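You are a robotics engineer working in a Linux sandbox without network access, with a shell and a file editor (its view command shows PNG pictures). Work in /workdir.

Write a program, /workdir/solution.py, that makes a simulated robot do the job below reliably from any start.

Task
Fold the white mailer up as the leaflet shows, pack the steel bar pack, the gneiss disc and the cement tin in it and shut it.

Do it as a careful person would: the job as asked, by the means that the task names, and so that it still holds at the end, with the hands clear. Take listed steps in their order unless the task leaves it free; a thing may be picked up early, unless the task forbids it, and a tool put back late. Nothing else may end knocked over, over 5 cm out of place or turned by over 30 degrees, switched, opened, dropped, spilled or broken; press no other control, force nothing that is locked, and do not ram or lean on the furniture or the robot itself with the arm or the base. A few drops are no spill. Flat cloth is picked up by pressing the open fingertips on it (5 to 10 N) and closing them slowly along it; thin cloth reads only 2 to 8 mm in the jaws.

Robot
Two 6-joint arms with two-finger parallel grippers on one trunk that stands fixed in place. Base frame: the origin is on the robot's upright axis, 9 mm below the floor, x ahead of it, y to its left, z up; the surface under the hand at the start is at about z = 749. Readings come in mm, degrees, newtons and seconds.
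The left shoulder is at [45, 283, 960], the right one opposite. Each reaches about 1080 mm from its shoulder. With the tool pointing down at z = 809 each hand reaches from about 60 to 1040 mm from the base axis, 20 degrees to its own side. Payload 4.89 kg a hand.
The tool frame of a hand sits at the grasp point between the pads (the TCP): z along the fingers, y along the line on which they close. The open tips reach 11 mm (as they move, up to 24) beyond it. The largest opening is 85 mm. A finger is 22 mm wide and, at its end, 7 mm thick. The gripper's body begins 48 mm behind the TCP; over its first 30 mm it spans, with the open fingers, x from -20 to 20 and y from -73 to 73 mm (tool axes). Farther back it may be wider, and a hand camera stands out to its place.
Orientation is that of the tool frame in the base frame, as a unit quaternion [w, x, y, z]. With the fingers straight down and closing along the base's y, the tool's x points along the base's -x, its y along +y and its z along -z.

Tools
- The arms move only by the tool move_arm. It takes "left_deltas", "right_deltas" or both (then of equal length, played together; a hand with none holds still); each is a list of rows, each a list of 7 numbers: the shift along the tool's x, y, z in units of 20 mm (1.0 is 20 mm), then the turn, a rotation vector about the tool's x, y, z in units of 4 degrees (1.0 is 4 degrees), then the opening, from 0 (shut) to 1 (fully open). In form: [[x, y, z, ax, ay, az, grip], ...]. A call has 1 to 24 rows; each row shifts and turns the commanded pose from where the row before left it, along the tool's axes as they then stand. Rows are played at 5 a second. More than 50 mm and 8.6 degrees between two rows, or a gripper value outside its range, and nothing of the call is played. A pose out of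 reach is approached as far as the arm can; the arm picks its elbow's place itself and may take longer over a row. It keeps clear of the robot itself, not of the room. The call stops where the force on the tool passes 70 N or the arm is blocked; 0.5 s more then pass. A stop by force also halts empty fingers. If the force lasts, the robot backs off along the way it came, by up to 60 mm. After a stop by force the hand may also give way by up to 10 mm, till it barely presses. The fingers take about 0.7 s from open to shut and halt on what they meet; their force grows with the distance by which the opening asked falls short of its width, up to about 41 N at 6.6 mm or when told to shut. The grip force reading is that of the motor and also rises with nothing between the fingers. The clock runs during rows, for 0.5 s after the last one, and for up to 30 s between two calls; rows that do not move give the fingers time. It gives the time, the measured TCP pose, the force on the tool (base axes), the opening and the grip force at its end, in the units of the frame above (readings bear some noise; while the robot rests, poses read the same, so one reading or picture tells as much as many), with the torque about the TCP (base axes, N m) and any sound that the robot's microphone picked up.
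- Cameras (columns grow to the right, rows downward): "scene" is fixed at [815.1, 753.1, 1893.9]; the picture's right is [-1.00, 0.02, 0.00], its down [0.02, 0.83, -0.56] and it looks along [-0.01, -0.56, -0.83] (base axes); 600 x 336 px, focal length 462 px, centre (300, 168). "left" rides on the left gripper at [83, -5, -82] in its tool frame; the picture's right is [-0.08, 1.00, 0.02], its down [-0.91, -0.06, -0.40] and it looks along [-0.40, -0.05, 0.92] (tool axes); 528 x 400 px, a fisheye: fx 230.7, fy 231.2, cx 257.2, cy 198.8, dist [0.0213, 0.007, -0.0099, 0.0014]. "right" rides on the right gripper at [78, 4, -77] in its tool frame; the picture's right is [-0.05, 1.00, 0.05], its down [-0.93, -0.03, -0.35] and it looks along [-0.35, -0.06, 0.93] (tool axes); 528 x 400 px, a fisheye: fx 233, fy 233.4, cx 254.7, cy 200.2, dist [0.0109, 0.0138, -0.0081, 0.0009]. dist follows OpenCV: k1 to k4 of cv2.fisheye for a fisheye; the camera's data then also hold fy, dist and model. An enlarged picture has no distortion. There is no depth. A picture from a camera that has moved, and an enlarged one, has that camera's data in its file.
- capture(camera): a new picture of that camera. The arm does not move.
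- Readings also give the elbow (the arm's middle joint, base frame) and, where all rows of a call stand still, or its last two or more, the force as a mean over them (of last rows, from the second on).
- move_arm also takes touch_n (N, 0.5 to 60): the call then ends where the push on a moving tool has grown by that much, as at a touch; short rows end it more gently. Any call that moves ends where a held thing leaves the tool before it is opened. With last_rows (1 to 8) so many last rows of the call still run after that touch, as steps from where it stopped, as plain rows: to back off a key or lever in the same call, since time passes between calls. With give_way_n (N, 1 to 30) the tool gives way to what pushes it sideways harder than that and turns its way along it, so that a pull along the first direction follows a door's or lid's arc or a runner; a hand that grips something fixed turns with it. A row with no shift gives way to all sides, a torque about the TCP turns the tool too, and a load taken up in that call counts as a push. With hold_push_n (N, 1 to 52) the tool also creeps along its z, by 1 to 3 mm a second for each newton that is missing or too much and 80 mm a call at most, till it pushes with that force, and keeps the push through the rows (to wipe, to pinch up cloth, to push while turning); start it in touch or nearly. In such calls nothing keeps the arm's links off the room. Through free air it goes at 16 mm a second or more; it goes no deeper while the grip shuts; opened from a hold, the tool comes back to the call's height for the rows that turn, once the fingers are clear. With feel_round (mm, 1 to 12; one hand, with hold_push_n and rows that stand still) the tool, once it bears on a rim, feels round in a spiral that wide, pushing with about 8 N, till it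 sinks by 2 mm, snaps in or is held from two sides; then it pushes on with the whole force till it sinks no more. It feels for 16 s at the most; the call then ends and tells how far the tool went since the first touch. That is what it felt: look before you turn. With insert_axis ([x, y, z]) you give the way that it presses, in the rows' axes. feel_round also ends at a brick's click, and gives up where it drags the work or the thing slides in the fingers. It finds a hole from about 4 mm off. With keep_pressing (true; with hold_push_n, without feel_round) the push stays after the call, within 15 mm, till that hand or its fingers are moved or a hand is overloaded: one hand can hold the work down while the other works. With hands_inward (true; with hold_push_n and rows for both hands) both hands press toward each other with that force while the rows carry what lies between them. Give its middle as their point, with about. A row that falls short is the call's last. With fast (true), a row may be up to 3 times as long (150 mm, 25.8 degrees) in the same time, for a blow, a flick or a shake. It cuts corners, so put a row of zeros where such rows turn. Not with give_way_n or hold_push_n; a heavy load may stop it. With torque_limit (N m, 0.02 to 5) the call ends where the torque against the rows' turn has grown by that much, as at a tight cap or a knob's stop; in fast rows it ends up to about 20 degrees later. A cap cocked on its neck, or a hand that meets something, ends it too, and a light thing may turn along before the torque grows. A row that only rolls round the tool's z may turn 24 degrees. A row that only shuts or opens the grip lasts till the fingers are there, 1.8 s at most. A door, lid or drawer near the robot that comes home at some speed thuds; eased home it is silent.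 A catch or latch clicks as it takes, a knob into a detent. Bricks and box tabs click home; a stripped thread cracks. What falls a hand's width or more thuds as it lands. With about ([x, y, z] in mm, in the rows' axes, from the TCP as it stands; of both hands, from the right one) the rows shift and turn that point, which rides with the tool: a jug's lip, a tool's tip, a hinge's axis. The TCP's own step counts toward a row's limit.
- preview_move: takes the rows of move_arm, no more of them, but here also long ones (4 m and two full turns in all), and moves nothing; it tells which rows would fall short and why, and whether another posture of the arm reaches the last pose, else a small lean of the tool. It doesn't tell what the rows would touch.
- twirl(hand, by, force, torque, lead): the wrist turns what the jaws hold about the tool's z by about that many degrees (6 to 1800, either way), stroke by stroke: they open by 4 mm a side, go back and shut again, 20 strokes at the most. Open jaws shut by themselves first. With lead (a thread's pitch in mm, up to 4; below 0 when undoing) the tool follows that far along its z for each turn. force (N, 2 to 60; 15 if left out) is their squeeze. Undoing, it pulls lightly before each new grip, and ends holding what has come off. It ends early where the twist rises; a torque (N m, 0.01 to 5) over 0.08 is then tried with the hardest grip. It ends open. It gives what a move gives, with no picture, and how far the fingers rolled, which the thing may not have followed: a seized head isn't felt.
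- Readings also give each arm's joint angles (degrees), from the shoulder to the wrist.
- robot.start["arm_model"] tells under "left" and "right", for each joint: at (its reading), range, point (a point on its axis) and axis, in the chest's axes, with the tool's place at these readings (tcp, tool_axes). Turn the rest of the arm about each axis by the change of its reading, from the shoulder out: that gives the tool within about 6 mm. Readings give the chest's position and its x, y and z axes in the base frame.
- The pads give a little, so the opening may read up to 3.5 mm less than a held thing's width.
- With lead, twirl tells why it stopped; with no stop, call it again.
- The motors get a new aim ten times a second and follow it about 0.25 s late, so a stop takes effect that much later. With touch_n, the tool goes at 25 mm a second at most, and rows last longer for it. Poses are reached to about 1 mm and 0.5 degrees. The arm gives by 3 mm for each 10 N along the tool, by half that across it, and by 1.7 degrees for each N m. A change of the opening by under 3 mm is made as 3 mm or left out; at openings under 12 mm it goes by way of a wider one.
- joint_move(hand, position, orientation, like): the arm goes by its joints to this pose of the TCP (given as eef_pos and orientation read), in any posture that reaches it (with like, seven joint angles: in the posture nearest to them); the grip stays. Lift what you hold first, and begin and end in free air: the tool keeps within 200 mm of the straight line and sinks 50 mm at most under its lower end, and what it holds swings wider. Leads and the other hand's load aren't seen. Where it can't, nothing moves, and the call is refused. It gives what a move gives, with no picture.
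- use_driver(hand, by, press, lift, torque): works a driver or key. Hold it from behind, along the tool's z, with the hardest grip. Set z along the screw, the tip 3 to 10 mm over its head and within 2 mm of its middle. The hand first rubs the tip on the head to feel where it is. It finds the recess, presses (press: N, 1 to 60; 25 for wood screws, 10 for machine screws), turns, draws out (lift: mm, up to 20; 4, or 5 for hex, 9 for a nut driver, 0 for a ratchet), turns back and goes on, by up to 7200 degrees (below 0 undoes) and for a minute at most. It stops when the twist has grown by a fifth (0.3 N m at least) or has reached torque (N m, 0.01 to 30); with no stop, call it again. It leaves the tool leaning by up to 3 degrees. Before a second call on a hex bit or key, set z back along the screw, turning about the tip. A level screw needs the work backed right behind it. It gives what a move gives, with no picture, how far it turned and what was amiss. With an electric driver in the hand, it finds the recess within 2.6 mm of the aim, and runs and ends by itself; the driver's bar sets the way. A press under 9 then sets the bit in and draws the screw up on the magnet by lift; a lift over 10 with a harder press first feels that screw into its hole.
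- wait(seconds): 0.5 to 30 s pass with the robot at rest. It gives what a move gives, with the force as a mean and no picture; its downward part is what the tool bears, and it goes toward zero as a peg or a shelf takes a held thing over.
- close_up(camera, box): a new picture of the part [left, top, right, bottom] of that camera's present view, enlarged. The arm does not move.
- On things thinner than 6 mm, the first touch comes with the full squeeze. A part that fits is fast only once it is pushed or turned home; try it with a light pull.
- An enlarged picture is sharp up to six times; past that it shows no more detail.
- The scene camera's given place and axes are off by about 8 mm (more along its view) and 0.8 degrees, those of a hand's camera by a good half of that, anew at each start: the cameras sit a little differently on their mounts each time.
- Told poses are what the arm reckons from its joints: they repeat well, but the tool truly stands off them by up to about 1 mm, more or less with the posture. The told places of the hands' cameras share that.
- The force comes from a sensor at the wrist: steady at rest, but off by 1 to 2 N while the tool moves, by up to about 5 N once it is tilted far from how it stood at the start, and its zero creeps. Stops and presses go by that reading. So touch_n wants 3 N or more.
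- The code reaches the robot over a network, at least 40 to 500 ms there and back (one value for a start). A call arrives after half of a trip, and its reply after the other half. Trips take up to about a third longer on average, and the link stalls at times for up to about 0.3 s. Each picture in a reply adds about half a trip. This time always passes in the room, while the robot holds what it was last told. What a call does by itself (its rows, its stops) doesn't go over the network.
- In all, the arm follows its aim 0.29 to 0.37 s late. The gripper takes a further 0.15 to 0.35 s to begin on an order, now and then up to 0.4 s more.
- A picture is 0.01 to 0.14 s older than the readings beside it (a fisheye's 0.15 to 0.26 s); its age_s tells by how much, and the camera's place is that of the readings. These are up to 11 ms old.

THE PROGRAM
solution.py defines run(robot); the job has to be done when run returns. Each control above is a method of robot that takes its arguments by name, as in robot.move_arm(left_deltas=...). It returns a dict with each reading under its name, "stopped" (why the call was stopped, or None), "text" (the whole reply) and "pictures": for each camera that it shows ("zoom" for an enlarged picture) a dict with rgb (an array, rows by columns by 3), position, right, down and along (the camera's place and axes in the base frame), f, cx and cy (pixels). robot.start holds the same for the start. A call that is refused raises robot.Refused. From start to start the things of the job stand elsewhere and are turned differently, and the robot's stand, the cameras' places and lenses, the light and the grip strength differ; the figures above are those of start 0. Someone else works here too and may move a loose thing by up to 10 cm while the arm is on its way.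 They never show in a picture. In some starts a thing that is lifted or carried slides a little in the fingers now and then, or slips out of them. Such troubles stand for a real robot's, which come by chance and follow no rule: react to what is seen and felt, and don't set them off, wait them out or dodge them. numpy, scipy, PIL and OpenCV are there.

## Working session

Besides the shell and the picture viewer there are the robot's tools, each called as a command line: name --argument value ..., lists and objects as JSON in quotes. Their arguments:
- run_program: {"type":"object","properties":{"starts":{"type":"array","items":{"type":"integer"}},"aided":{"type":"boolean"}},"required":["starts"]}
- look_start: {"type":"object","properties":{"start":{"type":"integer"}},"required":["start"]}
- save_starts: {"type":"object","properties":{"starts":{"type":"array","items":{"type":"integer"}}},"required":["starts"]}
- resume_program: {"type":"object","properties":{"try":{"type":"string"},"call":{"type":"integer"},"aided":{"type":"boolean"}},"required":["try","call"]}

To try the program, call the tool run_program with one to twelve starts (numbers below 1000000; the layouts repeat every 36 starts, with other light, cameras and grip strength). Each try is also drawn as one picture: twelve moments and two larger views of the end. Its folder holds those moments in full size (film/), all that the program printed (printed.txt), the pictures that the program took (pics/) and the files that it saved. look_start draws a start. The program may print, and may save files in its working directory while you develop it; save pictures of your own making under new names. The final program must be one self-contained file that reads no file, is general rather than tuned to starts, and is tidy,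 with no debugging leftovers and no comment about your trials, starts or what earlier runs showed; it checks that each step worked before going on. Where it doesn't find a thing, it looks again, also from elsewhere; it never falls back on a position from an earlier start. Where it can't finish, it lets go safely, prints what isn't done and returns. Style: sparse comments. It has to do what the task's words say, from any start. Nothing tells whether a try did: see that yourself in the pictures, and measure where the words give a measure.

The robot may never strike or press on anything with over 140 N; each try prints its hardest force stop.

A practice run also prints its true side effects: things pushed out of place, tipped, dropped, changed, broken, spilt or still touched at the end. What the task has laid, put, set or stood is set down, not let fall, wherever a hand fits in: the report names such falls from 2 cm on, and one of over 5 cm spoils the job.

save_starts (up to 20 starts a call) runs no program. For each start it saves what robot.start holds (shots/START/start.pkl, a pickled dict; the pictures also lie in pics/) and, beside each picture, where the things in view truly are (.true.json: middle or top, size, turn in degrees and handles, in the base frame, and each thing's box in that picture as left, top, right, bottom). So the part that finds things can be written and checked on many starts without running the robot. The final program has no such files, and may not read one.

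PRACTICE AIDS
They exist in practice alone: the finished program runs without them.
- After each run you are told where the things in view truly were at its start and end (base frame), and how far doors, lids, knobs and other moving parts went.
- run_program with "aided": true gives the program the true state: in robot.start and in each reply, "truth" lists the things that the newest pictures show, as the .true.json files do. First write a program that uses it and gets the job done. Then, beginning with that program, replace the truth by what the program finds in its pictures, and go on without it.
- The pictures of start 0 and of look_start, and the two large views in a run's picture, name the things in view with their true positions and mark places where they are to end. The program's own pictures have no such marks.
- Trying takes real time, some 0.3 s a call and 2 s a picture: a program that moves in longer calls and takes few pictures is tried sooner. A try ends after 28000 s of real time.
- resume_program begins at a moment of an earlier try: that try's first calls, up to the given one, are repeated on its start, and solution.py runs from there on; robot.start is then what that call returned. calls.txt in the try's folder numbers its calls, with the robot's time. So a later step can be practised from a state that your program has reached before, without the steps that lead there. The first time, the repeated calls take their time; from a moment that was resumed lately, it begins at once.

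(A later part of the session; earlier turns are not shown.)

```bash
cd /workdir && cat src/10_geom.py src/20_arms.py src/30_eyes.py
```

```text
"""Folds the white mailer as its leaflet shows, packs three things in it and shuts it.

Lengths are in mm, angles in degrees. The box frame lies on the table under the middle of
the mailer's floor: x to its right, y toward the lid, z up. A side is +1 (right) or -1 (left).
"""
import itertools
import re

import cv2
import numpy as np
from scipy import ndimage
from scipy.optimize import least_squares
from scipy.spatial.transform import Rotation

X, Y, Z = np.eye(3)
HAND = {1: "right", -1: "left"}


class Failed(Exception):
    """A step did not work."""


class Slipped(Failed):
    """A carried thing has left the fingers."""


def vec(*values):
    return np.array(values, float)


def unit(v):
    v = np.asarray(v, float)
    return v / np.linalg.norm(v, axis=-1, keepdims=True)


def sin(degrees):
    return np.sin(np.radians(degrees))


def cos(degrees):
    return np.cos(np.radians(degrees))


def bearing(v):
    return np.degrees(np.arctan2(v[..., 1], v[..., 0]))


def wrap(degrees):
    return (degrees + 180) % 360 - 180


def turn(axis, degrees):
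    return Rotation.from_rotvec(np.asarray(axis) * np.radians(degrees)).as_matrix()


def frame(origin, axes=np.eye(3)):
    T = np.eye(4)
    T[:3, :3], T[:3, 3] = axes, origin
    return T


def flat_frame(x, y, z, yaw):
    return frame((x, y, z), turn(Z, yaw))


def apply(T, points):
    return np.asarray(points, float) @ T[:3, :3].T + T[:3, 3]


def lifted(points, z):
    points = np.asarray(points, float)
    return np.concatenate([points, np.full(points.shape[:-1] + (1,), float(z))], -1)


# ---------------------------------------------------------------- the mailer's die cut

CARD = 3.0
HALF_DEPTH = 61.5
EAR_X, SIDE_X, TOP_X, INNER_X, END_X = 100.0, 103.3, 166.2, 173.1, 233.0
LID_Y, FLAP_Y, END_Y, WING_X = 124.5, 244.0, 301.0, 91.7
HEIGHT = 64.5
BLANK_MIDDLE = vec(0, 60, 0)


def die_cut():
    """Each panel's parent, a point of its crease, the crease's axis and its flat outline."""
    def both(half):
        return half + [(-x, y) for x, y in half[::-1]]

    d = HALF_DEPTH
    panels = {
        "floor": (None, (0, 0), X, both([(SIDE_X, -d), (SIDE_X, d)])),
        "front": ("floor", (0, -d), -X, both([(0.1, -113.7), (5.3, -115.1), (9.1, -119), (10.5, -124.2),
                                              (EAR_X, -124.2), (EAR_X, -d)])),
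        "back": ("floor", (0, d), X, both([(EAR_X, d), (EAR_X, LID_Y)])),
        "lid": ("back", (0, LID_Y), X, both([(WING_X, LID_Y), (WING_X, FLAP_Y)])),
        "flap": ("lid", (0, FLAP_Y), X, both([(86.5, FLAP_Y), (86.5, 279), (83.6, 290), (75.5, 298), (64.5, END_Y)])),
    }
    ear = [(EAR_X, 64.6), (152.3, 64.6), (156.3, 68.5), (156.3, 106), (131.6, 120), (EAR_X, 122.2)]
    wing = [(WING_X, 128), (100, 129), (120, 143), (133, 159), (144.8, 179), (144.8, 220), (WING_X, 238.5)]
    for s in HAND:
        for name, parent, x, outline in (
                ("front ear", "front", EAR_X, [(x, -y) for x, y in ear[::-1]]),
                ("back ear", "back", EAR_X, ear),
                ("wing", "lid", WING_X, wing),
                ("outer", "floor", SIDE_X, [(SIDE_X, -63), (TOP_X, -63), (TOP_X, 63), (SIDE_X, 63)]),
                ("top", ("outer", s), TOP_X, [(TOP_X, -59), (INNER_X, -58.7), (INNER_X, 58.7), (TOP_X, 59)]),
                ("inner", ("top", s), INNER_X, [(INNER_X, -58.7), (END_X, -55.5), (END_X, 55.5), (INNER_X, 58.7)])):
            panels[name, s] = (parent, (s * x, 0), -s * Y, [(s * u, v) for u, v in outline[::s]])
    return panels


PANELS = die_cut()


def panel_frames(angles):
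    """What takes each flat panel to its place in the box frame, at these crease angles."""
    frames = {None: np.eye(4)}
    for name, (parent, crease, axis, _) in PANELS.items():
        R, pivot = turn(axis, angles.get(name, 0.0)), vec(*crease, CARD / 2)
        frames[name] = frames[parent] @ frame(pivot - R @ pivot, R)
    return frames


def outside(name, angles, u, v):
    """Where the point (u, v) of a flat panel's underside is at these crease angles."""
    return apply(panel_frames(angles)[name], (u, v, 0))


# ---------------------------------------------------------------- the arms

FULL_OPENING = 85.0
PAD = 7.0


def tip_length(opening):
    """How far the fingertips reach beyond the TCP."""
    return np.sqrt(57.5 ** 2 - (opening / 2 - 5.5) ** 2) - 33.2


def hand_axes(lean=(0, 0), camera=-90):
    """Tool axes with the wrist leaning by so many degrees toward +x and +y, the camera at that bearing."""
    down = np.array([[1, 0, 0], [0, -1, 0], [0, 0, -1.0]])
    return turn(vec(-lean[1], lean[0], 0), 1) @ turn(Z, camera) @ down


def hand_pose(tip, lean=(0, 0), camera=-90, opening=0.0, corner=(0, 0)):
    """The TCP's pose that puts the fingertips' middle, or a point that far from it in tool x and y, at tip."""
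    R = hand_axes(lean, camera)
    return frame(vec(*tip) - R @ vec(*corner, tip_length(opening)), R)


def mirrored(side, pose):
    """A pose of the right hand in the box frame, or its mirror image for the left hand."""
    return np.diag([side, 1, 1, 1]) @ pose @ np.diag([1, side, 1, 1])


def lean_and_roll(T):
    """A hand's lean, and how far its camera is turned from facing the robot."""
    up = -T[:3, 2]
    lean = np.degrees(np.arccos(np.clip(up[2], -1, 1))) * up[:2] / (np.hypot(*up[:2]) + 1e-9)
    return vec(*lean, wrap(bearing(turn(vec(-lean[1], lean[0], 0), -1) @ T[:3, 0]) - 180))


def joint_room(side, T):
    """About how many degrees the arm keeps from its joint limits, singular postures, mounting plate and other shoulder."""
    mirror = vec(1, -side, 1)
    z, x = T[..., :3, 2] * mirror, T[..., :3, 0] * mirror
    wrist = T[..., :3, 3] * mirror - 242.1 * z - vec(60, 420, 960)
    span = np.maximum(np.hypot(wrist[..., 0], wrist[..., 1]), 134.0)
    heading = bearing(wrist) + np.degrees(np.arcsin(133.9 / span))
    out = np.stack([cos(heading), sin(heading), 0 * heading], -1)
    across = np.cross(Z, out)
    link = unit(np.cross(z, across))
    end = wrist - 100 * link
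    r, h = (end * out).sum(-1), end[..., 2]
    elbow = np.degrees(np.arccos(np.clip((r * r + h * h - 425 ** 2 - 392.3 ** 2) / (2 * 425 * 392.3), -1, 1)))
    shoulder = np.degrees(np.arctan2(r, h) - np.arctan2(392.3 * sin(elbow), 425 + 392.3 * cos(elbow)))
    pitch = shoulder + elbow + np.degrees(np.arctan2(link[..., 2], (link * out).sum(-1)))
    swing = np.degrees(np.arccos(np.abs((z * across).sum(-1))))
    roll = np.degrees(np.arccos(np.clip(-(x * link).sum(-1), -1, 1)))
    plate = np.linalg.norm(np.maximum((end - 20 * link)[..., ::2] - (115, -163), 0), axis=-1) - 50
    return np.minimum.reduce([elbow - 15, 160 - elbow, 112 - shoulder, 273 - pitch, swing - 10, 175 - roll,
                              plate / 2, (np.linalg.norm(wrist[..., :2] + (0, 840), axis=-1) - 290) / 3])


def leanings(side, tip, camera=180):
    """Poses with the shut fingers at a point, leaning more and more toward the shoulder."""
    toward = unit(vec(60, -420 * side) - tip[:2])
    return (hand_pose(tip, lean * toward, camera) for lean in range(0, 37, 3))


def first_in_reach(side, poses):
    return next((pose for pose in poses if joint_room(side, pose) > 8), None)


class Arms:
    """Turns paths of poses in the base frame into move_arm calls."""

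    def __init__(self, robot):
        self.robot, self.reading = robot, robot.start
        self.aim = {s: self.pose(s) for s in HAND}
        self.opening = {s: min(self.width(s), FULL_OPENING) for s in HAND}
        self.heard, self.carrying = "", False

    def pose(self, side):
        w, x, y, z = self.reading[HAND[side] + "_orientation"]
        return frame(self.reading[HAND[side] + "_eef_pos"], Rotation.from_quat([x, y, z, w]).as_matrix())

    def width(self, side):
        return self.reading[HAND[side] + "_grip_width"]

    def force(self, side):
        return vec(*self.reading[HAND[side] + "_wrist_force"])

    def tip(self, side):
        return apply(self.pose(side), (0, 0, tip_length(self.width(side))))

    def shifted(self, side, shift):
        return frame(shift) @ self.aim[side]

    def note(self, reading):
        self.reading = reading
        self.heard += " ".join(line for line in reading["text"].splitlines() if "sound" in line or "heard" in line)

    def wait(self, seconds):
        self.note(self.robot.wait(seconds=seconds))

    def rows(self, paths, speed):
        """Evenly timed poses along the paths, one list for each hand."""
        count = max(map(len, paths.values()))
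        keys = {}
        for s, path in paths.items():
            poses = [self.aim[s], *path] + [path[-1]] * (count - len(path))
            keys[s] = np.array([[*T[:3, 3], *lean_and_roll(T)] for T in poses])
        steps = [np.diff(k, axis=0) for k in keys.values()]
        cost = np.max([np.maximum(np.linalg.norm(d[:, :3], axis=1) / min(speed / 5, 45),
                                  (np.linalg.norm(d[:, 3:5], axis=1) + abs(d[:, 5])) / 8) for d in steps], axis=0)
        clock = np.r_[0, np.cumsum(cost + 1e-6)]
        ticks = np.linspace(0, clock[-1], int(np.ceil(clock[-1])) + 1)[1:]
        spaced = {s: np.array([np.interp(ticks, clock, column) for column in k.T]).T for s, k in keys.items()}
        return {s: [frame(k[:3], hand_axes(k[3:5], k[5] + 180)) for k in rows] for s, rows in spaced.items()}

    def move(self, paths, speed=200, opening=None, rest=0, **options):
        """Follows a path with each hand given. Returns whether a touch ended the move."""
        poses = {s: path + path[-1:] * rest for s, path in self.rows(paths, speed).items()}
        if opening is not None:
            self.opening.update({s: opening for s in paths})
        done = 0
        while done < len(next(iter(poses.values()))):
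            deltas = {HAND[s] + "_deltas": [self.row_to(s, T) for T in path[done:done + 24]] for s, path in poses.items()}
            self.note(self.robot.move_arm(**deltas, **options))
            stopped = self.reading["stopped"]
            if stopped or "hold_push_n" in options:
                self.aim.update({s: self.pose(s) for s in (HAND if stopped else paths)})
            if not stopped:
                done += 24
            elif "as was asked" in stopped:
                return True
            elif "left the tool" not in stopped:
                raise Failed("a move was " + stopped)
            elif self.carrying:
                raise Slipped("it slipped from the fingers")
            else:
                done += int(re.search(r"\d+|$", stopped).group() or 1)
        if any(np.linalg.norm((self.aim[s] - self.pose(s))[:3, 3]) > 25 for s in paths):
            raise Failed("a hand did not get where it was sent")
        return False

    def row_to(self, side, T):
        step, self.aim[side] = np.linalg.inv(self.aim[side]) @ T, T
        spin = Rotation.from_matrix(step[:3, :3]).as_rotvec(degrees=True)
        return np.r_[step[:3, 3] / 20, spin / 4, self.opening[side] / FULL_OPENING].tolist()

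    def grip(self, side, opening):
        self.move({side: [self.aim[side]]}, opening=opening)
        return self.width(side)

    def press(self, side, newtons):
        """Presses straight down, and goes on doing so until this hand is moved again."""
        down = self.aim[side][:3, :3].T @ -Z
        self.move({side: [self.aim[side]]}, rest=4, hold_push_n=newtons, keep_pressing=True, insert_axis=down.tolist())

    def let_up(self, side):
        """Ends a press, which has left the commanded pose deeper than the hand."""
        self.move({side: [self.shifted(side, 28 * Z)]})
        self.aim[side] = self.pose(side)


# ---------------------------------------------------------------- seeing

def brightness(rgb):
    return np.log(rgb.mean(-1) + 8)


def tint(rgb, red, green, blue):
    return np.log(rgb + 8) @ np.float32([red, green, blue])


def greenness(rgb):
    return tint(rgb, -0.7, 1, -0.3)


def blurred(image, sigma):
    """A Gaussian blur that passes over unseen (NaN) cells."""
    seen = np.isfinite(image)
    total, weight = (cv2.GaussianBlur(np.float32(a), (0, 0), sigma) for a in (np.where(seen, image, 0), seen))
    return np.where(seen, total / np.maximum(weight, 1e-6), np.nan)


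def grid(T, xs, ys, step):
    """Points in the xy plane of a frame: rows go along y, columns along x."""
    x, y = np.meshgrid(np.arange(*xs, step), np.arange(*ys, step))
    return apply(T, np.stack([x, y, 0 * x], -1))


def finger_shapes(opening):
    """Points that enclose each finger's pad and links, in the tool frame."""
    half, tip = opening / 2, tip_length(opening)
    pad = [(11, half, tip), (11, half + 10, tip), (11, half, tip - 45), (11, half + 13, tip - 45)]
    links = [(18, half, tip - 40), (18, half + 28, tip - 48), (20, 62, -63), (20, 0, -48), (35, 50, -80), (35, 0, -80)]
    return [np.concatenate([np.multiply(part, (x, y, 1)) for x in (-1, 0, 1)]) for part in (pad, links) for y in (-1, 1)]


class View:
    """A hand camera's picture. Its mount holds how far the camera truly sits off its told place."""

    def __init__(self, picture, side, mount, hand, opening):
        self.lens, self.side, self.mount = picture, side, mount
        self.told = frame(picture["position"], np.column_stack([picture[k] for k in ("right", "down", "along")]))
        self.rgb = np.float32(picture["rgb"])
        hidden = np.ones(self.rgb.shape[:2], np.uint8)
        cv2.circle(hidden, (round(picture["cx"]), round(picture["cy"])), round(1.08 * picture["f"]), 0, -1)
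        for part in finger_shapes(opening):
            hull = cv2.convexHull(np.int32(self.pixels(apply(hand, part))))
            cv2.fillConvexPoly(hidden, hull, 1)
            cv2.polylines(hidden, [hull], True, 1, 16)
        self.rgb[hidden > 0] = np.nan

    def pose(self, mount=None):
        mount = self.mount if mount is None else mount
        return self.told @ frame(mount[:3], turn(mount[3:], 1))

    def pixels(self, points, mount=None):
        lens = self.lens
        x, y, z = np.moveaxis(apply(np.linalg.inv(self.pose(mount)), points), -1, 0)
        r = np.hypot(x, y) + 1e-9
        angle = np.minimum(np.arctan2(r, z), 1.5)
        scale = angle * np.polyval([*lens["dist"][::-1], 1], angle ** 2) / r
        return np.stack([lens["cx"] + lens["f"] * x * scale, lens["cy"] + lens["fy"] * y * scale], -1)

    def cast(self, points, height):
        """Where the lines of sight through the points are at that height."""
        eye = self.pose()[:3, 3]
        return eye + (points - eye) * (height - eye[2]) / (points[..., 2:] - eye[2])

    def colours(self, points):
        """The colours at a two-dimensional array of points; NaN where they are not seen."""
        at = np.float32(self.pixels(points))
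        return cv2.remap(self.rgb, at[..., 0], at[..., 1], cv2.INTER_LINEAR, borderValue=(np.nan,) * 3)


def free_edges(spacing=7.0):
    """For each panel, points on the flat blank's outline and the outward normals there."""
    outlines = {name: np.float32(panel[3]) for name, panel in PANELS.items()}

    def clear(point):
        return all(cv2.pointPolygonTest(o, tuple(map(float, point)), True) < -5 for o in outlines.values())
    edges = {}
    for name, outline in outlines.items():
        samples = []
        for a, b in zip(outline, np.roll(outline, -1, 0)):
            count = int(round(np.linalg.norm(b - a) / spacing))
            normal = unit([b[1] - a[1], a[0] - b[0]])
            samples += [(*p, CARD, *normal, 0) for p in a + np.outer((np.arange(count) + 0.5) / max(count, 1), b - a)
                        if clear(p + 6 * normal) and not (abs(p[0]) > END_X - 0.1 and 16 < abs(p[1]) < 48)]
        edges[name] = np.reshape(samples, (-1, 2, 3))
    return edges


EDGES = free_edges()


def outline_of(names):
    return np.concatenate([EDGES[name] for name in names])


def search_outline(views, outline, around, reach, yaws, step=5.0):
    """The frame within reach of another, turned by one of the yaws, where a bright outline fits best."""
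    half = int(np.ceil(np.abs(outline[:, 0, :2]).max() * 1.1 / step))
    size = (int(reach / step) + half) * step
    cells = grid(around, (-size, size + 1), (-size, size + 1), step)
    field = 0
    for view in views:
        slope = np.stack(np.gradient(blurred(brightness(view.colours(cells)), 1.2))[::-1], -1)
        field = field - np.nan_to_num(slope / (np.linalg.norm(slope, axis=-1, keepdims=True) + 0.02))
    fits = []
    for yaw in yaws:
        points, normals = np.moveaxis(outline @ turn(Z, yaw).T, 1, 0)
        template = np.zeros((2 * half + 1, 2 * half + 1, 2), np.float32)
        column, row = np.clip(np.round(points[:, :2] / step).astype(int) + half, 0, 2 * half).T
        np.add.at(template, (row, column), normals[:, :2])
        _, score, _, at = cv2.minMaxLoc(cv2.matchTemplate(np.float32(field), template, cv2.TM_CCORR))
        fits.append((score, *((vec(*at) + half) * step - size), 0, yaw))
    return around @ flat_frame(*max(fits)[1:])


class Sighting:
    """Where a view shows the edges that an outline, laid in a frame, leads one to expect."""

    def __init__(self, view, T, outline, reach, feature=brightness, least=0.08):
        points, normals = apply(T, outline[:, 0]), outline[:, 1] @ T[:3, :3].T
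        at = view.pixels(points)
        along = unit(view.pixels(points + np.cross(Z, normals)) - at + 1e-9)
        across = along[:, ::-1] * (1, -1)
        scale = ((view.pixels(points + normals) - at) * across).sum(-1)
        across *= np.sign(scale)[:, None]
        offsets = np.arange(-24, 24.1, 0.25)
        lines = np.float32(at[:, None] + offsets[:, None] * across[:, None])
        rgb = cv2.remap(view.rgb, lines[..., 0], lines[..., 1], cv2.INTER_LINEAR, borderValue=(np.nan,) * 3)
        level = np.exp(feature(rgb))
        drop = np.nan_to_num(-ndimage.gaussian_filter1d(level, 4, order=1, truncate=3))
        drop[abs(offsets) > np.maximum(reach * abs(scale), 2)[:, None]] = 0
        rows, best = np.arange(len(at)), np.clip(drop.argmax(1), 1, len(offsets) - 2)
        self.visible = np.isfinite(level[:, abs(offsets) < 5]).all(1)
        found = (15 * drop[rows, best] > least * level[rows, best]) & (drop[rows, best - 1] > 0) & (drop[rows, best + 1] > 0)
        found &= self.visible
        self.view, self.points, self.pixels, self.across = view, outline[found, 0], lines[rows, best][found], across[found]

    def misses(self, T, mount=None):
        return ((self.view.pixels(apply(T, self.points), mount) - self.pixels) * self.across).sum(-1)


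def settle(views, T, outline, reaches=(12, 5, 3), **edge):
    """Slides and turns a frame till its outline lies on the edges seen. Also gives the share that agrees."""
    for reach in reaches:
        seen = [Sighting(view, T, outline, reach, **edge) for view in views]

        def misses(p):
            return np.concatenate([s.misses(T @ flat_frame(p[0], p[1], 0, p[2])) for s in seen] + [p / 20])
        fit = least_squares(misses, np.zeros(3), loss="cauchy", f_scale=0.3 + reach / 8)
        T = T @ flat_frame(*fit.x[:2], 0, fit.x[2])
    return T, (abs(fit.fun[:-3]) < 2).sum() / max(sum(s.visible.sum() for s in seen), len(outline) / 2)


def calibrate(views, T, height_spread):
    """Fits the flat blank's frame and both cameras' mounts to all the views of it."""
    mounts = {view.side: view.mount for view in views}
    outline, height = outline_of(PANELS), T[2, 3]
    for reach in (20, 10, 5, 3):
        seen = [Sighting(view, T, outline, reach) for view in views]

        def misses(p):
            trial = dict(zip(mounts, p[4:].reshape(-1, 6)))
            pixels = np.concatenate([s.misses(T @ flat_frame(*p[:4]), trial[s.view.side]) for s in seen])
            return np.r_[pixels / (1 + (pixels / (0.3 + reach / 8)) ** 2) ** 0.35, (T[2, 3] + p[2] - height) / height_spread,
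                         (p[4:].reshape(-1, 6) / (4, 4, 4, 0.4, 0.4, 0.4)).ravel()]
        p = least_squares(misses, np.concatenate([np.zeros(4), *mounts.values()]), max_nfev=15).x
        T = T @ flat_frame(*p[:4])
        for mount, value in zip(mounts.values(), p[4:].reshape(-1, 6)):
            mount[:] = value
    return T
```

```bash
cd /workdir && cat src/32_table.py src/38_slide.py src/39_poses.py
```

```text
def flat_blank_distances():
    """Distances from the flat blank, on a grid of 1 mm with the box frame's origin in its middle."""
    outside_blank = np.ones((1001, 1001), np.uint8)
    for panel in PANELS.values():
        cv2.fillPoly(outside_blank, [np.int32(np.round(panel[3])) + 500], 0)
    return cv2.distanceTransform(outside_blank, cv2.DIST_L2, 5)


BLANK_DISTANCES = flat_blank_distances()


def off_blank(blank, points):
    at = np.clip(np.round(apply(np.linalg.inv(blank), points)).astype(int) + 500, 0, 1000)
    return BLANK_DISTANCES[at[..., 1], at[..., 0]]


def seen_mean(layers):
    """The mean over those views that see a cell; 0 where none does."""
    return np.nansum(layers, 0) / np.maximum(np.isfinite(layers).sum(0), 1)


class Table:
    """Its frame lies at the right end of the near edge, with x along that edge and y away from the robot."""

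    STEP = 5.0

    def __init__(self, views, blank):
        centre = apply(blank, BLANK_MIDDLE)
        cells = grid(frame(centre), (-950, 950), (-950, 950), self.STEP)
        beside = np.where(off_blank(blank, cells) > 8, 1, np.nan)
        slopes = []
        for view in views:
            slope = np.stack(np.gradient(blurred(greenness(view.colours(cells)) * beside, 1.5))[::-1], -1)
            slopes.append(slope / (np.linalg.norm(slope, axis=-1, keepdims=True) + 0.01))
        offsets, field = (cells - centre)[..., :2].reshape(-1, 2), seen_mean(slopes).reshape(-1, 2)
        strong = np.linalg.norm(field, axis=1) > 0.25
        offsets, field = offsets[strong], field[strong]

        def border(inward, farthest):
            normal = vec(cos(inward), sin(inward))
            votes = np.histogram(-offsets @ normal, np.arange(30, farthest, self.STEP), weights=(field @ normal) ** 3)[0]
            votes = ndimage.gaussian_filter1d(votes, 1.5)
            return votes.max(), 30 + self.STEP * (votes.argmax() + 0.5), inward
        _, depth, inward = max(border(a, 500) for a in np.arange(-70, 30, 0.5))
        right, left = (border(inward + a, 900)[1] for a in (90, -90))
        self.frame, self.length = flat_frame(*centre, inward - 90) @ frame((right, -depth, 0)), right + left
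        self.cells = grid(self.frame, (-self.length, 0), (0, 900), self.STEP)
        self.room = self.room_from_obstacles(views, blank)

    def room_from_obstacles(self, views, blank):
        """Each cell's distance from the leaflet and from whatever else is large and is not the table's top."""
        beside = off_blank(blank, self.cells) > 12
        bare = []
        for view in views:
            rgb = view.colours(self.cells)
            green, light = blurred(greenness(rgb), 2), blurred(brightness(rgb), 2)
            sample = beside & np.isfinite(green) & (np.arange(len(green)) * self.STEP < 450)[:, None]
            if sample.sum() > 500:
                plain = (green > np.median(green[sample]) - 0.04) & (light < np.median(light[sample]) + 0.35)
                bare.append(np.where(np.isfinite(green), plain, np.nan))
        taken = ndimage.binary_opening(beside & (seen_mean(bare) < 0.3), np.ones((21, 21)))
        return ndimage.distance_transform_edt(~taken) * self.STEP

    def local(self, points):
        return apply(np.linalg.inv(self.frame), points)

    def refine_edge(self, views, blank):
        u = self.local(blank[:3, 3])[0] + np.arange(-420, 420, 7.0)
        edge = np.array([[(x, 0, 0), -Y] for x in u[u < -20]])
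        edge = edge[off_blank(blank, apply(self.frame, edge[:, 0])) > 14]
        above = [view for view in views if self.local(view.told[:3, 3])[1] > 0]
        found, agreed = settle(above, self.frame, edge, (25, 10, 5), feature=greenness, least=0.02)
        log("   edge agreed", round(agreed, 2))
        if agreed > 0.5:
            self.frame = found @ frame(-self.local(found[:3, 3])[0] * X)


# ---------------------------------------------------------------- the things to pack

PACK, DISC, TIN = "steel bar pack", "gneiss disc", "cement tin"
TINTS = {PACK: (-1, 0, 1), TIN: (1, -1, 0), DISC: (0.7, -1, 0.3)}
LEAST_CONTRAST = {PACK: 0.12, TIN: 0.15, DISC: 0.02}
THING_HEIGHT = 18.0


class Thing:
    """Its frame lies under its middle, with x along its longer side."""

    def __init__(self, name, place, length, width):
        self.name, self.place, self.length, self.width = name, place, length, width

    @property
    def middle(self):
        return self.place[:3, 3]

    def span(self, camera):
        return self.length if camera % 180 == 90 else self.width

    def grasp(self, camera, lean):
        """The hand's pose in the thing's frame, leaning toward its camera about the line on which it closes."""
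        toward = vec(cos(camera), sin(camera))
        height = 2.5 + 11 * abs(sin(lean))
        return hand_pose((*(height - 10) * sin(lean) * toward, height), lean * toward, camera, self.span(camera))


def likeness(name, view, cells, blank):
    """How much of the thing's colour the cells show. The grey disc is not sought on the card or the other things."""
    rgb = view.colours(cells)
    level = tint(rgb, *TINTS[name])
    if name == DISC:
        for other in (PACK, TIN):
            colour = tint(rgb, *TINTS[other])
            vivid = colour > np.nanmedian(np.r_[colour.ravel(), 0]) + 0.4
            if vivid.any():
                level[ndimage.distance_transform_edt(~vivid) * np.linalg.norm(cells[0, 1] - cells[0, 0]) < 14] = np.nan
        if blank is not None:
            level[off_blank(blank, view.cast(cells, blank[2, 3])) < 7] = np.nan
    return level


def spot_thing(name, views, cells, others, blank=None):
    """The cells, clear of the other things, around which the thing's colour stands out; the best first."""
    step = np.linalg.norm(cells[0, 1] - cells[0, 0])
    radius, label = int((60 if name == PACK else 48) / step), int(13 / step) * 2 + 1
    ring = cv2.circle(np.zeros((2 * radius + 1,) * 2, np.uint8), (radius, radius), radius, 1)
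    total, weights = 0, 0.3
    for view in views:
        level = blurred(likeness(name, view, cells + THING_HEIGHT / 2 * Z, blank), 3 / step)
        seen = cv2.GaussianBlur(np.float32(np.isfinite(level)), (0, 0), 14 / step) > 0.7
        filled = cv2.morphologyEx(np.nan_to_num(level, nan=-9), cv2.MORPH_CLOSE, np.ones((label, label))) + 0 * level
        around = cv2.dilate(np.float32(np.where(seen, np.nan_to_num(blurred(filled, 6 / step), nan=-9), -9)), ring)
        score = np.where(seen & (around > -9), blurred(filled, 12 / step) - around, np.nan)
        weight = np.isfinite(score) * (500 / np.linalg.norm(cells - view.told[:3, 3], axis=-1)) ** 3
        total, weights = total + np.nan_to_num(score) * weight, weights + weight
    score = total / weights
    for other in others:
        score[np.linalg.norm(cells - other.middle, axis=-1) < 42] = 0
    peaks = (score > LEAST_CONTRAST[name]) & (score == ndimage.maximum_filter(score, 2 * radius))
    log("   spot", name, np.sort(score[peaks])[::-1][:3].round(2).tolist())
    return cells[peaks][np.argsort(-score[peaks])][:3]


def measure_thing(name, view, middle, blank=None):
    """Fits the thing's shape to its silhouette near a point. Gives None unless it fits."""
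    cells = grid(frame(middle + THING_HEIGHT / 2 * Z), (-66, 67), (-66, 67), 1.5)
    level = blurred(likeness(name, view, cells, blank), 1)
    radii = np.linalg.norm((cells - middle)[..., :2], axis=-1)
    seen = np.isfinite(level)
    if seen[radii < 28].mean() < 0.75 or not seen[radii > 48].any():
        return None
    low, high = np.median(level[seen & (radii > 48)]), np.percentile(level[seen & (radii < 24)], 70)
    cover = np.clip((level[seen] - low) / max(high - low, 0.02) * 2 - 0.5, 0, 1)
    layers = np.array([view.cast(cells[seen], middle[2] + z) - middle for z in np.linspace(0, THING_HEIGHT, 4)])[..., :2]

    def silhouette(p):
        x, y, yaw, length, width = p
        offsets = (layers - (x, y)) @ turn(Z, yaw)[:2, :2]
        if name == PACK:
            return (abs(offsets) - (length / 2, width / 2)).max(-1).min(0)
        return np.linalg.norm(offsets, axis=-1).min(0) - width / 2

    usual = vec(70, 45) if name == PACK else vec(53, 53)
    near = (cells - middle)[seen][(cover > 0.5) & (radii[seen] < 48), :2]
    p = np.r_[0, 0, bearing(np.linalg.eigh(near.T @ near)[1][:, 1]), usual]
    for softness in (3, 1):
        p = least_squares(lambda q: np.r_[0.5 - 0.5 * np.tanh(silhouette(q) / softness) - cover, (q[3:] - usual) * softness ** 2 / 4],
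                          p, max_nfev=20).x
    distance = silhouette(p)
    inner, outer = cover[(distance > -6) & (distance < -1.5)], cover[(distance > 2) & (distance < 7)]
    if not (inner.size and outer.size) or inner.mean() - outer.mean() < 0.45 or abs(p[3:] / usual - 1).max() > 0.25:
        return None
    return Thing(name, flat_frame(*(middle + vec(*p[:2], 0)), p[2] * (name == PACK)), p[3 if name == PACK else 4], p[4])


def find_thing(name, views, cells, others, blank=None):
    for middle in spot_thing(name, views, cells, others, blank):
        for view in sorted(views, key=lambda v: np.linalg.norm(v.told[:3, 3] - middle)):
            thing = measure_thing(name, view, middle, blank)
            if thing:
                return thing
    return None


# ---------------------------------------------------------------- sliding the flat blank

# The inner corners on the blank's right, each as two edges: a point and the outward normal.
NOOKS = {
    "wing": [((115, 121.2), (0.069, 0.998)), ((110, 136), (0.573, -0.819))],
    "front": [((156.3, -80), (1, 0)), ((160, -63), (0, -1))],
    "back": [((156.3, 80), (1, 0)), ((160, 63), (0, 1))],
    "flap": [((86.5, 260), (1, 0)), ((118, 229.3), (0.329, 0.944))],
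}
CAGES = [(("wing", 1), ("wing", -1))] + [(("front", s), (other, -s)) for other in ("wing", "flap", "back") for s in HAND]
FINGERTIP = np.stack(np.meshgrid(np.linspace(-11, 11, 23), np.linspace(-PAD, PAD, 15), (0, -1.5, -3)), -1).reshape(-1, 3)


def seat(side, blank, nook, gap=0):
    """The pose with the shut fingers on the table in a nook, a gap from both its edges; None if out of reach."""
    points, normals = np.moveaxis(np.array(NOOKS[nook[0]]) * (nook[1], 1), 1, 0)
    edges = (points * normals).sum(1)
    out = blank[:3, :2] @ np.linalg.solve(normals, (1, 1))
    for pose in leanings(side, apply(blank, (*np.linalg.solve(normals, edges + 12), 0))):
        tip = (FINGERTIP + tip_length(0) * Z) @ (blank[:3, :3].T @ pose[:3, :3]).T
        foot = tip[tip[:, 2] <= tip[:, 2].min() + CARD, :2]
        pose[:3, 3] = apply(blank, (*np.linalg.solve(normals, edges - (foot @ normals.T).min(0)), -tip[:, 2].min()))
        if joint_room(side, np.array([pose, frame(7 * out) @ pose @ frame(-130 * Z)])).min() > 3:
            return frame(gap * out) @ pose
    return None


def route_between(start, goal):
    """The blank's frames on its way: it is slid to just behind the goal, turned there and slid on."""
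    first = np.linalg.inv(goal) @ start
    yaw = bearing(first[:3, 0])
    turning = BLANK_MIDDLE + min(abs(yaw), 35) * Y
    stations = np.array([[*apply(first, BLANK_MIDDLE), yaw], [*turning, yaw], [*turning, 0], [*BLANK_MIDDLE - 2 * Y, 0]])
    steps = [stations[:1]]
    for a, b in zip(stations, stations[1:]):
        steps.append(np.linspace(a, b, int(np.linalg.norm((b - a) * (1, 1, 1, 3)) / 15) + 2)[1:])
    return [goal @ flat_frame(*step) @ frame(-BLANK_MIDDLE) for step in np.concatenate(steps)]


def choose_cage(route):
    """A nook for each hand, such that both can go farthest along the route, and how far that is."""
    def possible(blank, nooks):
        right, left = (seat(side, blank, nooks[side]) for side in HAND)
        return right is not None and left is not None and left[1, 3] - right[1, 3] > 110
    best = ({}, 0)
    for nooks in [dict(zip(HAND, cage[::order])) for cage in CAGES for order in (1, -1)]:
        count = next((i for i, blank in enumerate(route) if not possible(blank, nooks)), len(route))
        if count > best[1]:
            best = (nooks, count)
        if count == len(route):
            break
    return best


def choose_push(blank, goal):
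    """For a blank that only the left hand reaches: a nook from which to push it through its middle, and its way."""
    options = []
    for nook in [(name, s) for name in NOOKS for s in HAND]:
        pose = seat(-1, blank, nook)
        if pose is not None:
            way = unit((apply(blank, BLANK_MIDDLE) - apply(pose, tip_length(0) * Z)) * (1, 1, 0))
            route = [frame(distance * way) @ blank for distance in range(0, 91, 15)]
            if all(seat(-1, step, nook) is not None for step in route):
                options.append((way @ (apply(goal, BLANK_MIDDLE) - apply(blank, BLANK_MIDDLE)), {-1: nook}, route))
    if not options:
        raise Failed("the blank is out of reach")
    return max(options, key=lambda option: option[0])[1:]


# ---------------------------------------------------------------- hand poses in the box frame

def outward(side):
    """The bearing that keeps a hand's camera on its own side."""
    return 90 - 90 * side


def back_pose(side, angle, r, x, lean, gap):
    """The shut fingers, a gap under the back wall and lid at r from the wall's crease."""
    point = outside("back", {"back": angle}, x, HALF_DEPTH + r) + gap * vec(0, sin(angle), -cos(angle))
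    return mirrored(side, hand_pose(point, lean, np.interp(angle, (20, 80), (25, 0))))


def floor_pose(y, z):
    """The open fingers on the floor, with the hand low enough for the lid to swing over it."""
    return hand_pose((0, y, z), (0, -50), opening=FULL_OPENING, corner=(11, 0))


def prop_pose(angle):
    """The right hand's shut fingers behind the top of the flap, with the back wall at that angle."""
    return hand_pose(outside("back", {"back": angle}, 50, END_Y - 18), (25, 0.6 * (90 - angle)), 0, corner=(0, 13))


def front_pose(side, angle, r):
    """The shut fingers under the front wall, r from its crease: first their back, later their tips."""
    point = outside("front", {"front": angle}, side * 40, -HALF_DEPTH - r)
    lean = (side * np.interp(angle, (60, 120), (8, 12)), np.interp(angle, (70, 120), (-22, -30)))
    thickness, depth = np.interp(angle, (100, 125), (13, PAD)), np.interp(angle, (60, 75, 100, 125), (20, 6, 6, 0))
    return hand_pose(point, lean, outward(side), corner=(0, -side * thickness)) @ frame(depth * Z)


def ear_pose(side, end, angle, r):
    """The shut fingers behind an ear. At the back the hand starts out leaning, to pass under the lid's wing."""
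    x = EAR_X + r * cos(angle) + 13 * sin(angle)
    y = HALF_DEPTH + 2 - r * sin(angle) + 13 * cos(angle)
    ducked = np.interp(angle, (20, 100), (1, 0)) * (end > 0)
    lean = (side * (20 + 15 * ducked), -8 * (end > 0) - 10 * ducked)
    return hand_pose((side * x, end * y + 8 * ducked, 20), lean, side * 60 * ducked - 90)


def side_pose(side, angle, r):
    """The back of the shut fingers under the edge of a side panel."""
    point = outside(("outer", side), {("outer", side): angle}, side * (SIDE_X + r), 0)
    lean = side * vec(np.interp(angle, (20, 80), (30, 15)), np.interp(angle, (20, 80), (14, 0)))
    return hand_pose(point, lean, corner=(0, side * 13)) @ frame(25 * Z)


def wing_pose(side, angle, r):
    gap = np.interp(angle, (120, 170), (14, 9))
    tip = (side * (WING_X + r * cos(angle) + gap * sin(angle)), HALF_DEPTH - r * sin(angle) + gap * cos(angle), 140)
    lean = (side * np.interp(angle, (0, 90, 170), (20, 28, 20)), np.interp(angle, (100, 160), (-10, -35)))
    return hand_pose(tip, lean, outward(side))


def flap_pose(side, angle, back=0):
    """The fingers on both faces of the flap, with the lid upright."""
    crease, R = vec(0, HALF_DEPTH, HEIGHT + FLAP_Y - LID_Y), turn(X, angle)
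    upright = hand_pose((side * 40, HALF_DEPTH, 214), (side * 25, 0), outward(side))
    return frame(crease - R @ crease, R) @ upright @ frame(-back * Z)


def least_room(places, poses):
    return np.min([joint_room(side, places @ pose) for side, pose in poses], axis=0)


def back_room(side, places):
    """The joints' room, with the box frame at these places, if this hand raises the back wall."""
    return least_room(places, [(side, back_pose(side, 114, 52, 0, (0, 30), 7)), (side, back_pose(side, 12, 225, 68, (42, 20), 25)),
                               (-side, floor_pose(-56, 55)), (-side, floor_pose(-36, 3))])


def front_room(side, places):
    return joint_room(side, places @ front_pose(side, 0, 72))


def blank_room(places):
    """The joints' least room while the walls and ears are folded."""
    ears = [(s, ear_pose(s, *pose)) for s in HAND for pose in ((1, -28, 88), (-1, -28, 88), (1, 0, 105))]
    return np.min([least_room(places, ears)] + [np.maximum(room(1, places), room(-1, places)) for room in (back_room, front_room)], axis=0)


def tray_room(places):
    """The joints' least room from the side walls on."""
    return least_room(places, [(1, flap_pose(1, 88)), (1, prop_pose(60))] + [
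        (s, pose) for s in HAND for pose in (side_pose(s, 14, 150), wing_pose(s, -14, 85), flap_pose(s, 0, 55), flap_pose(s, 0))])


def off_tray(pose):
    """How far the gripper and its camera stay from the folded tray and its upright lid."""
    balls = vec((0, 35, 5, 12), (0, -35, 5, 12), (0, 50, -50, 25), (0, -50, -50, 25), (83, 0, -82, 28), (-8, 0, -100, 48), (0, 0, -180, 45))
    centres = apply(pose, balls[:, :3])
    return min((np.linalg.norm(np.maximum(abs(centres - middle) - half, 0), axis=1) - balls[:, 3]).min()
               for middle, half in (((0, 0, 0), (105, 64, 66)), ((0, 63, 150), (145, 6, 91))))
```

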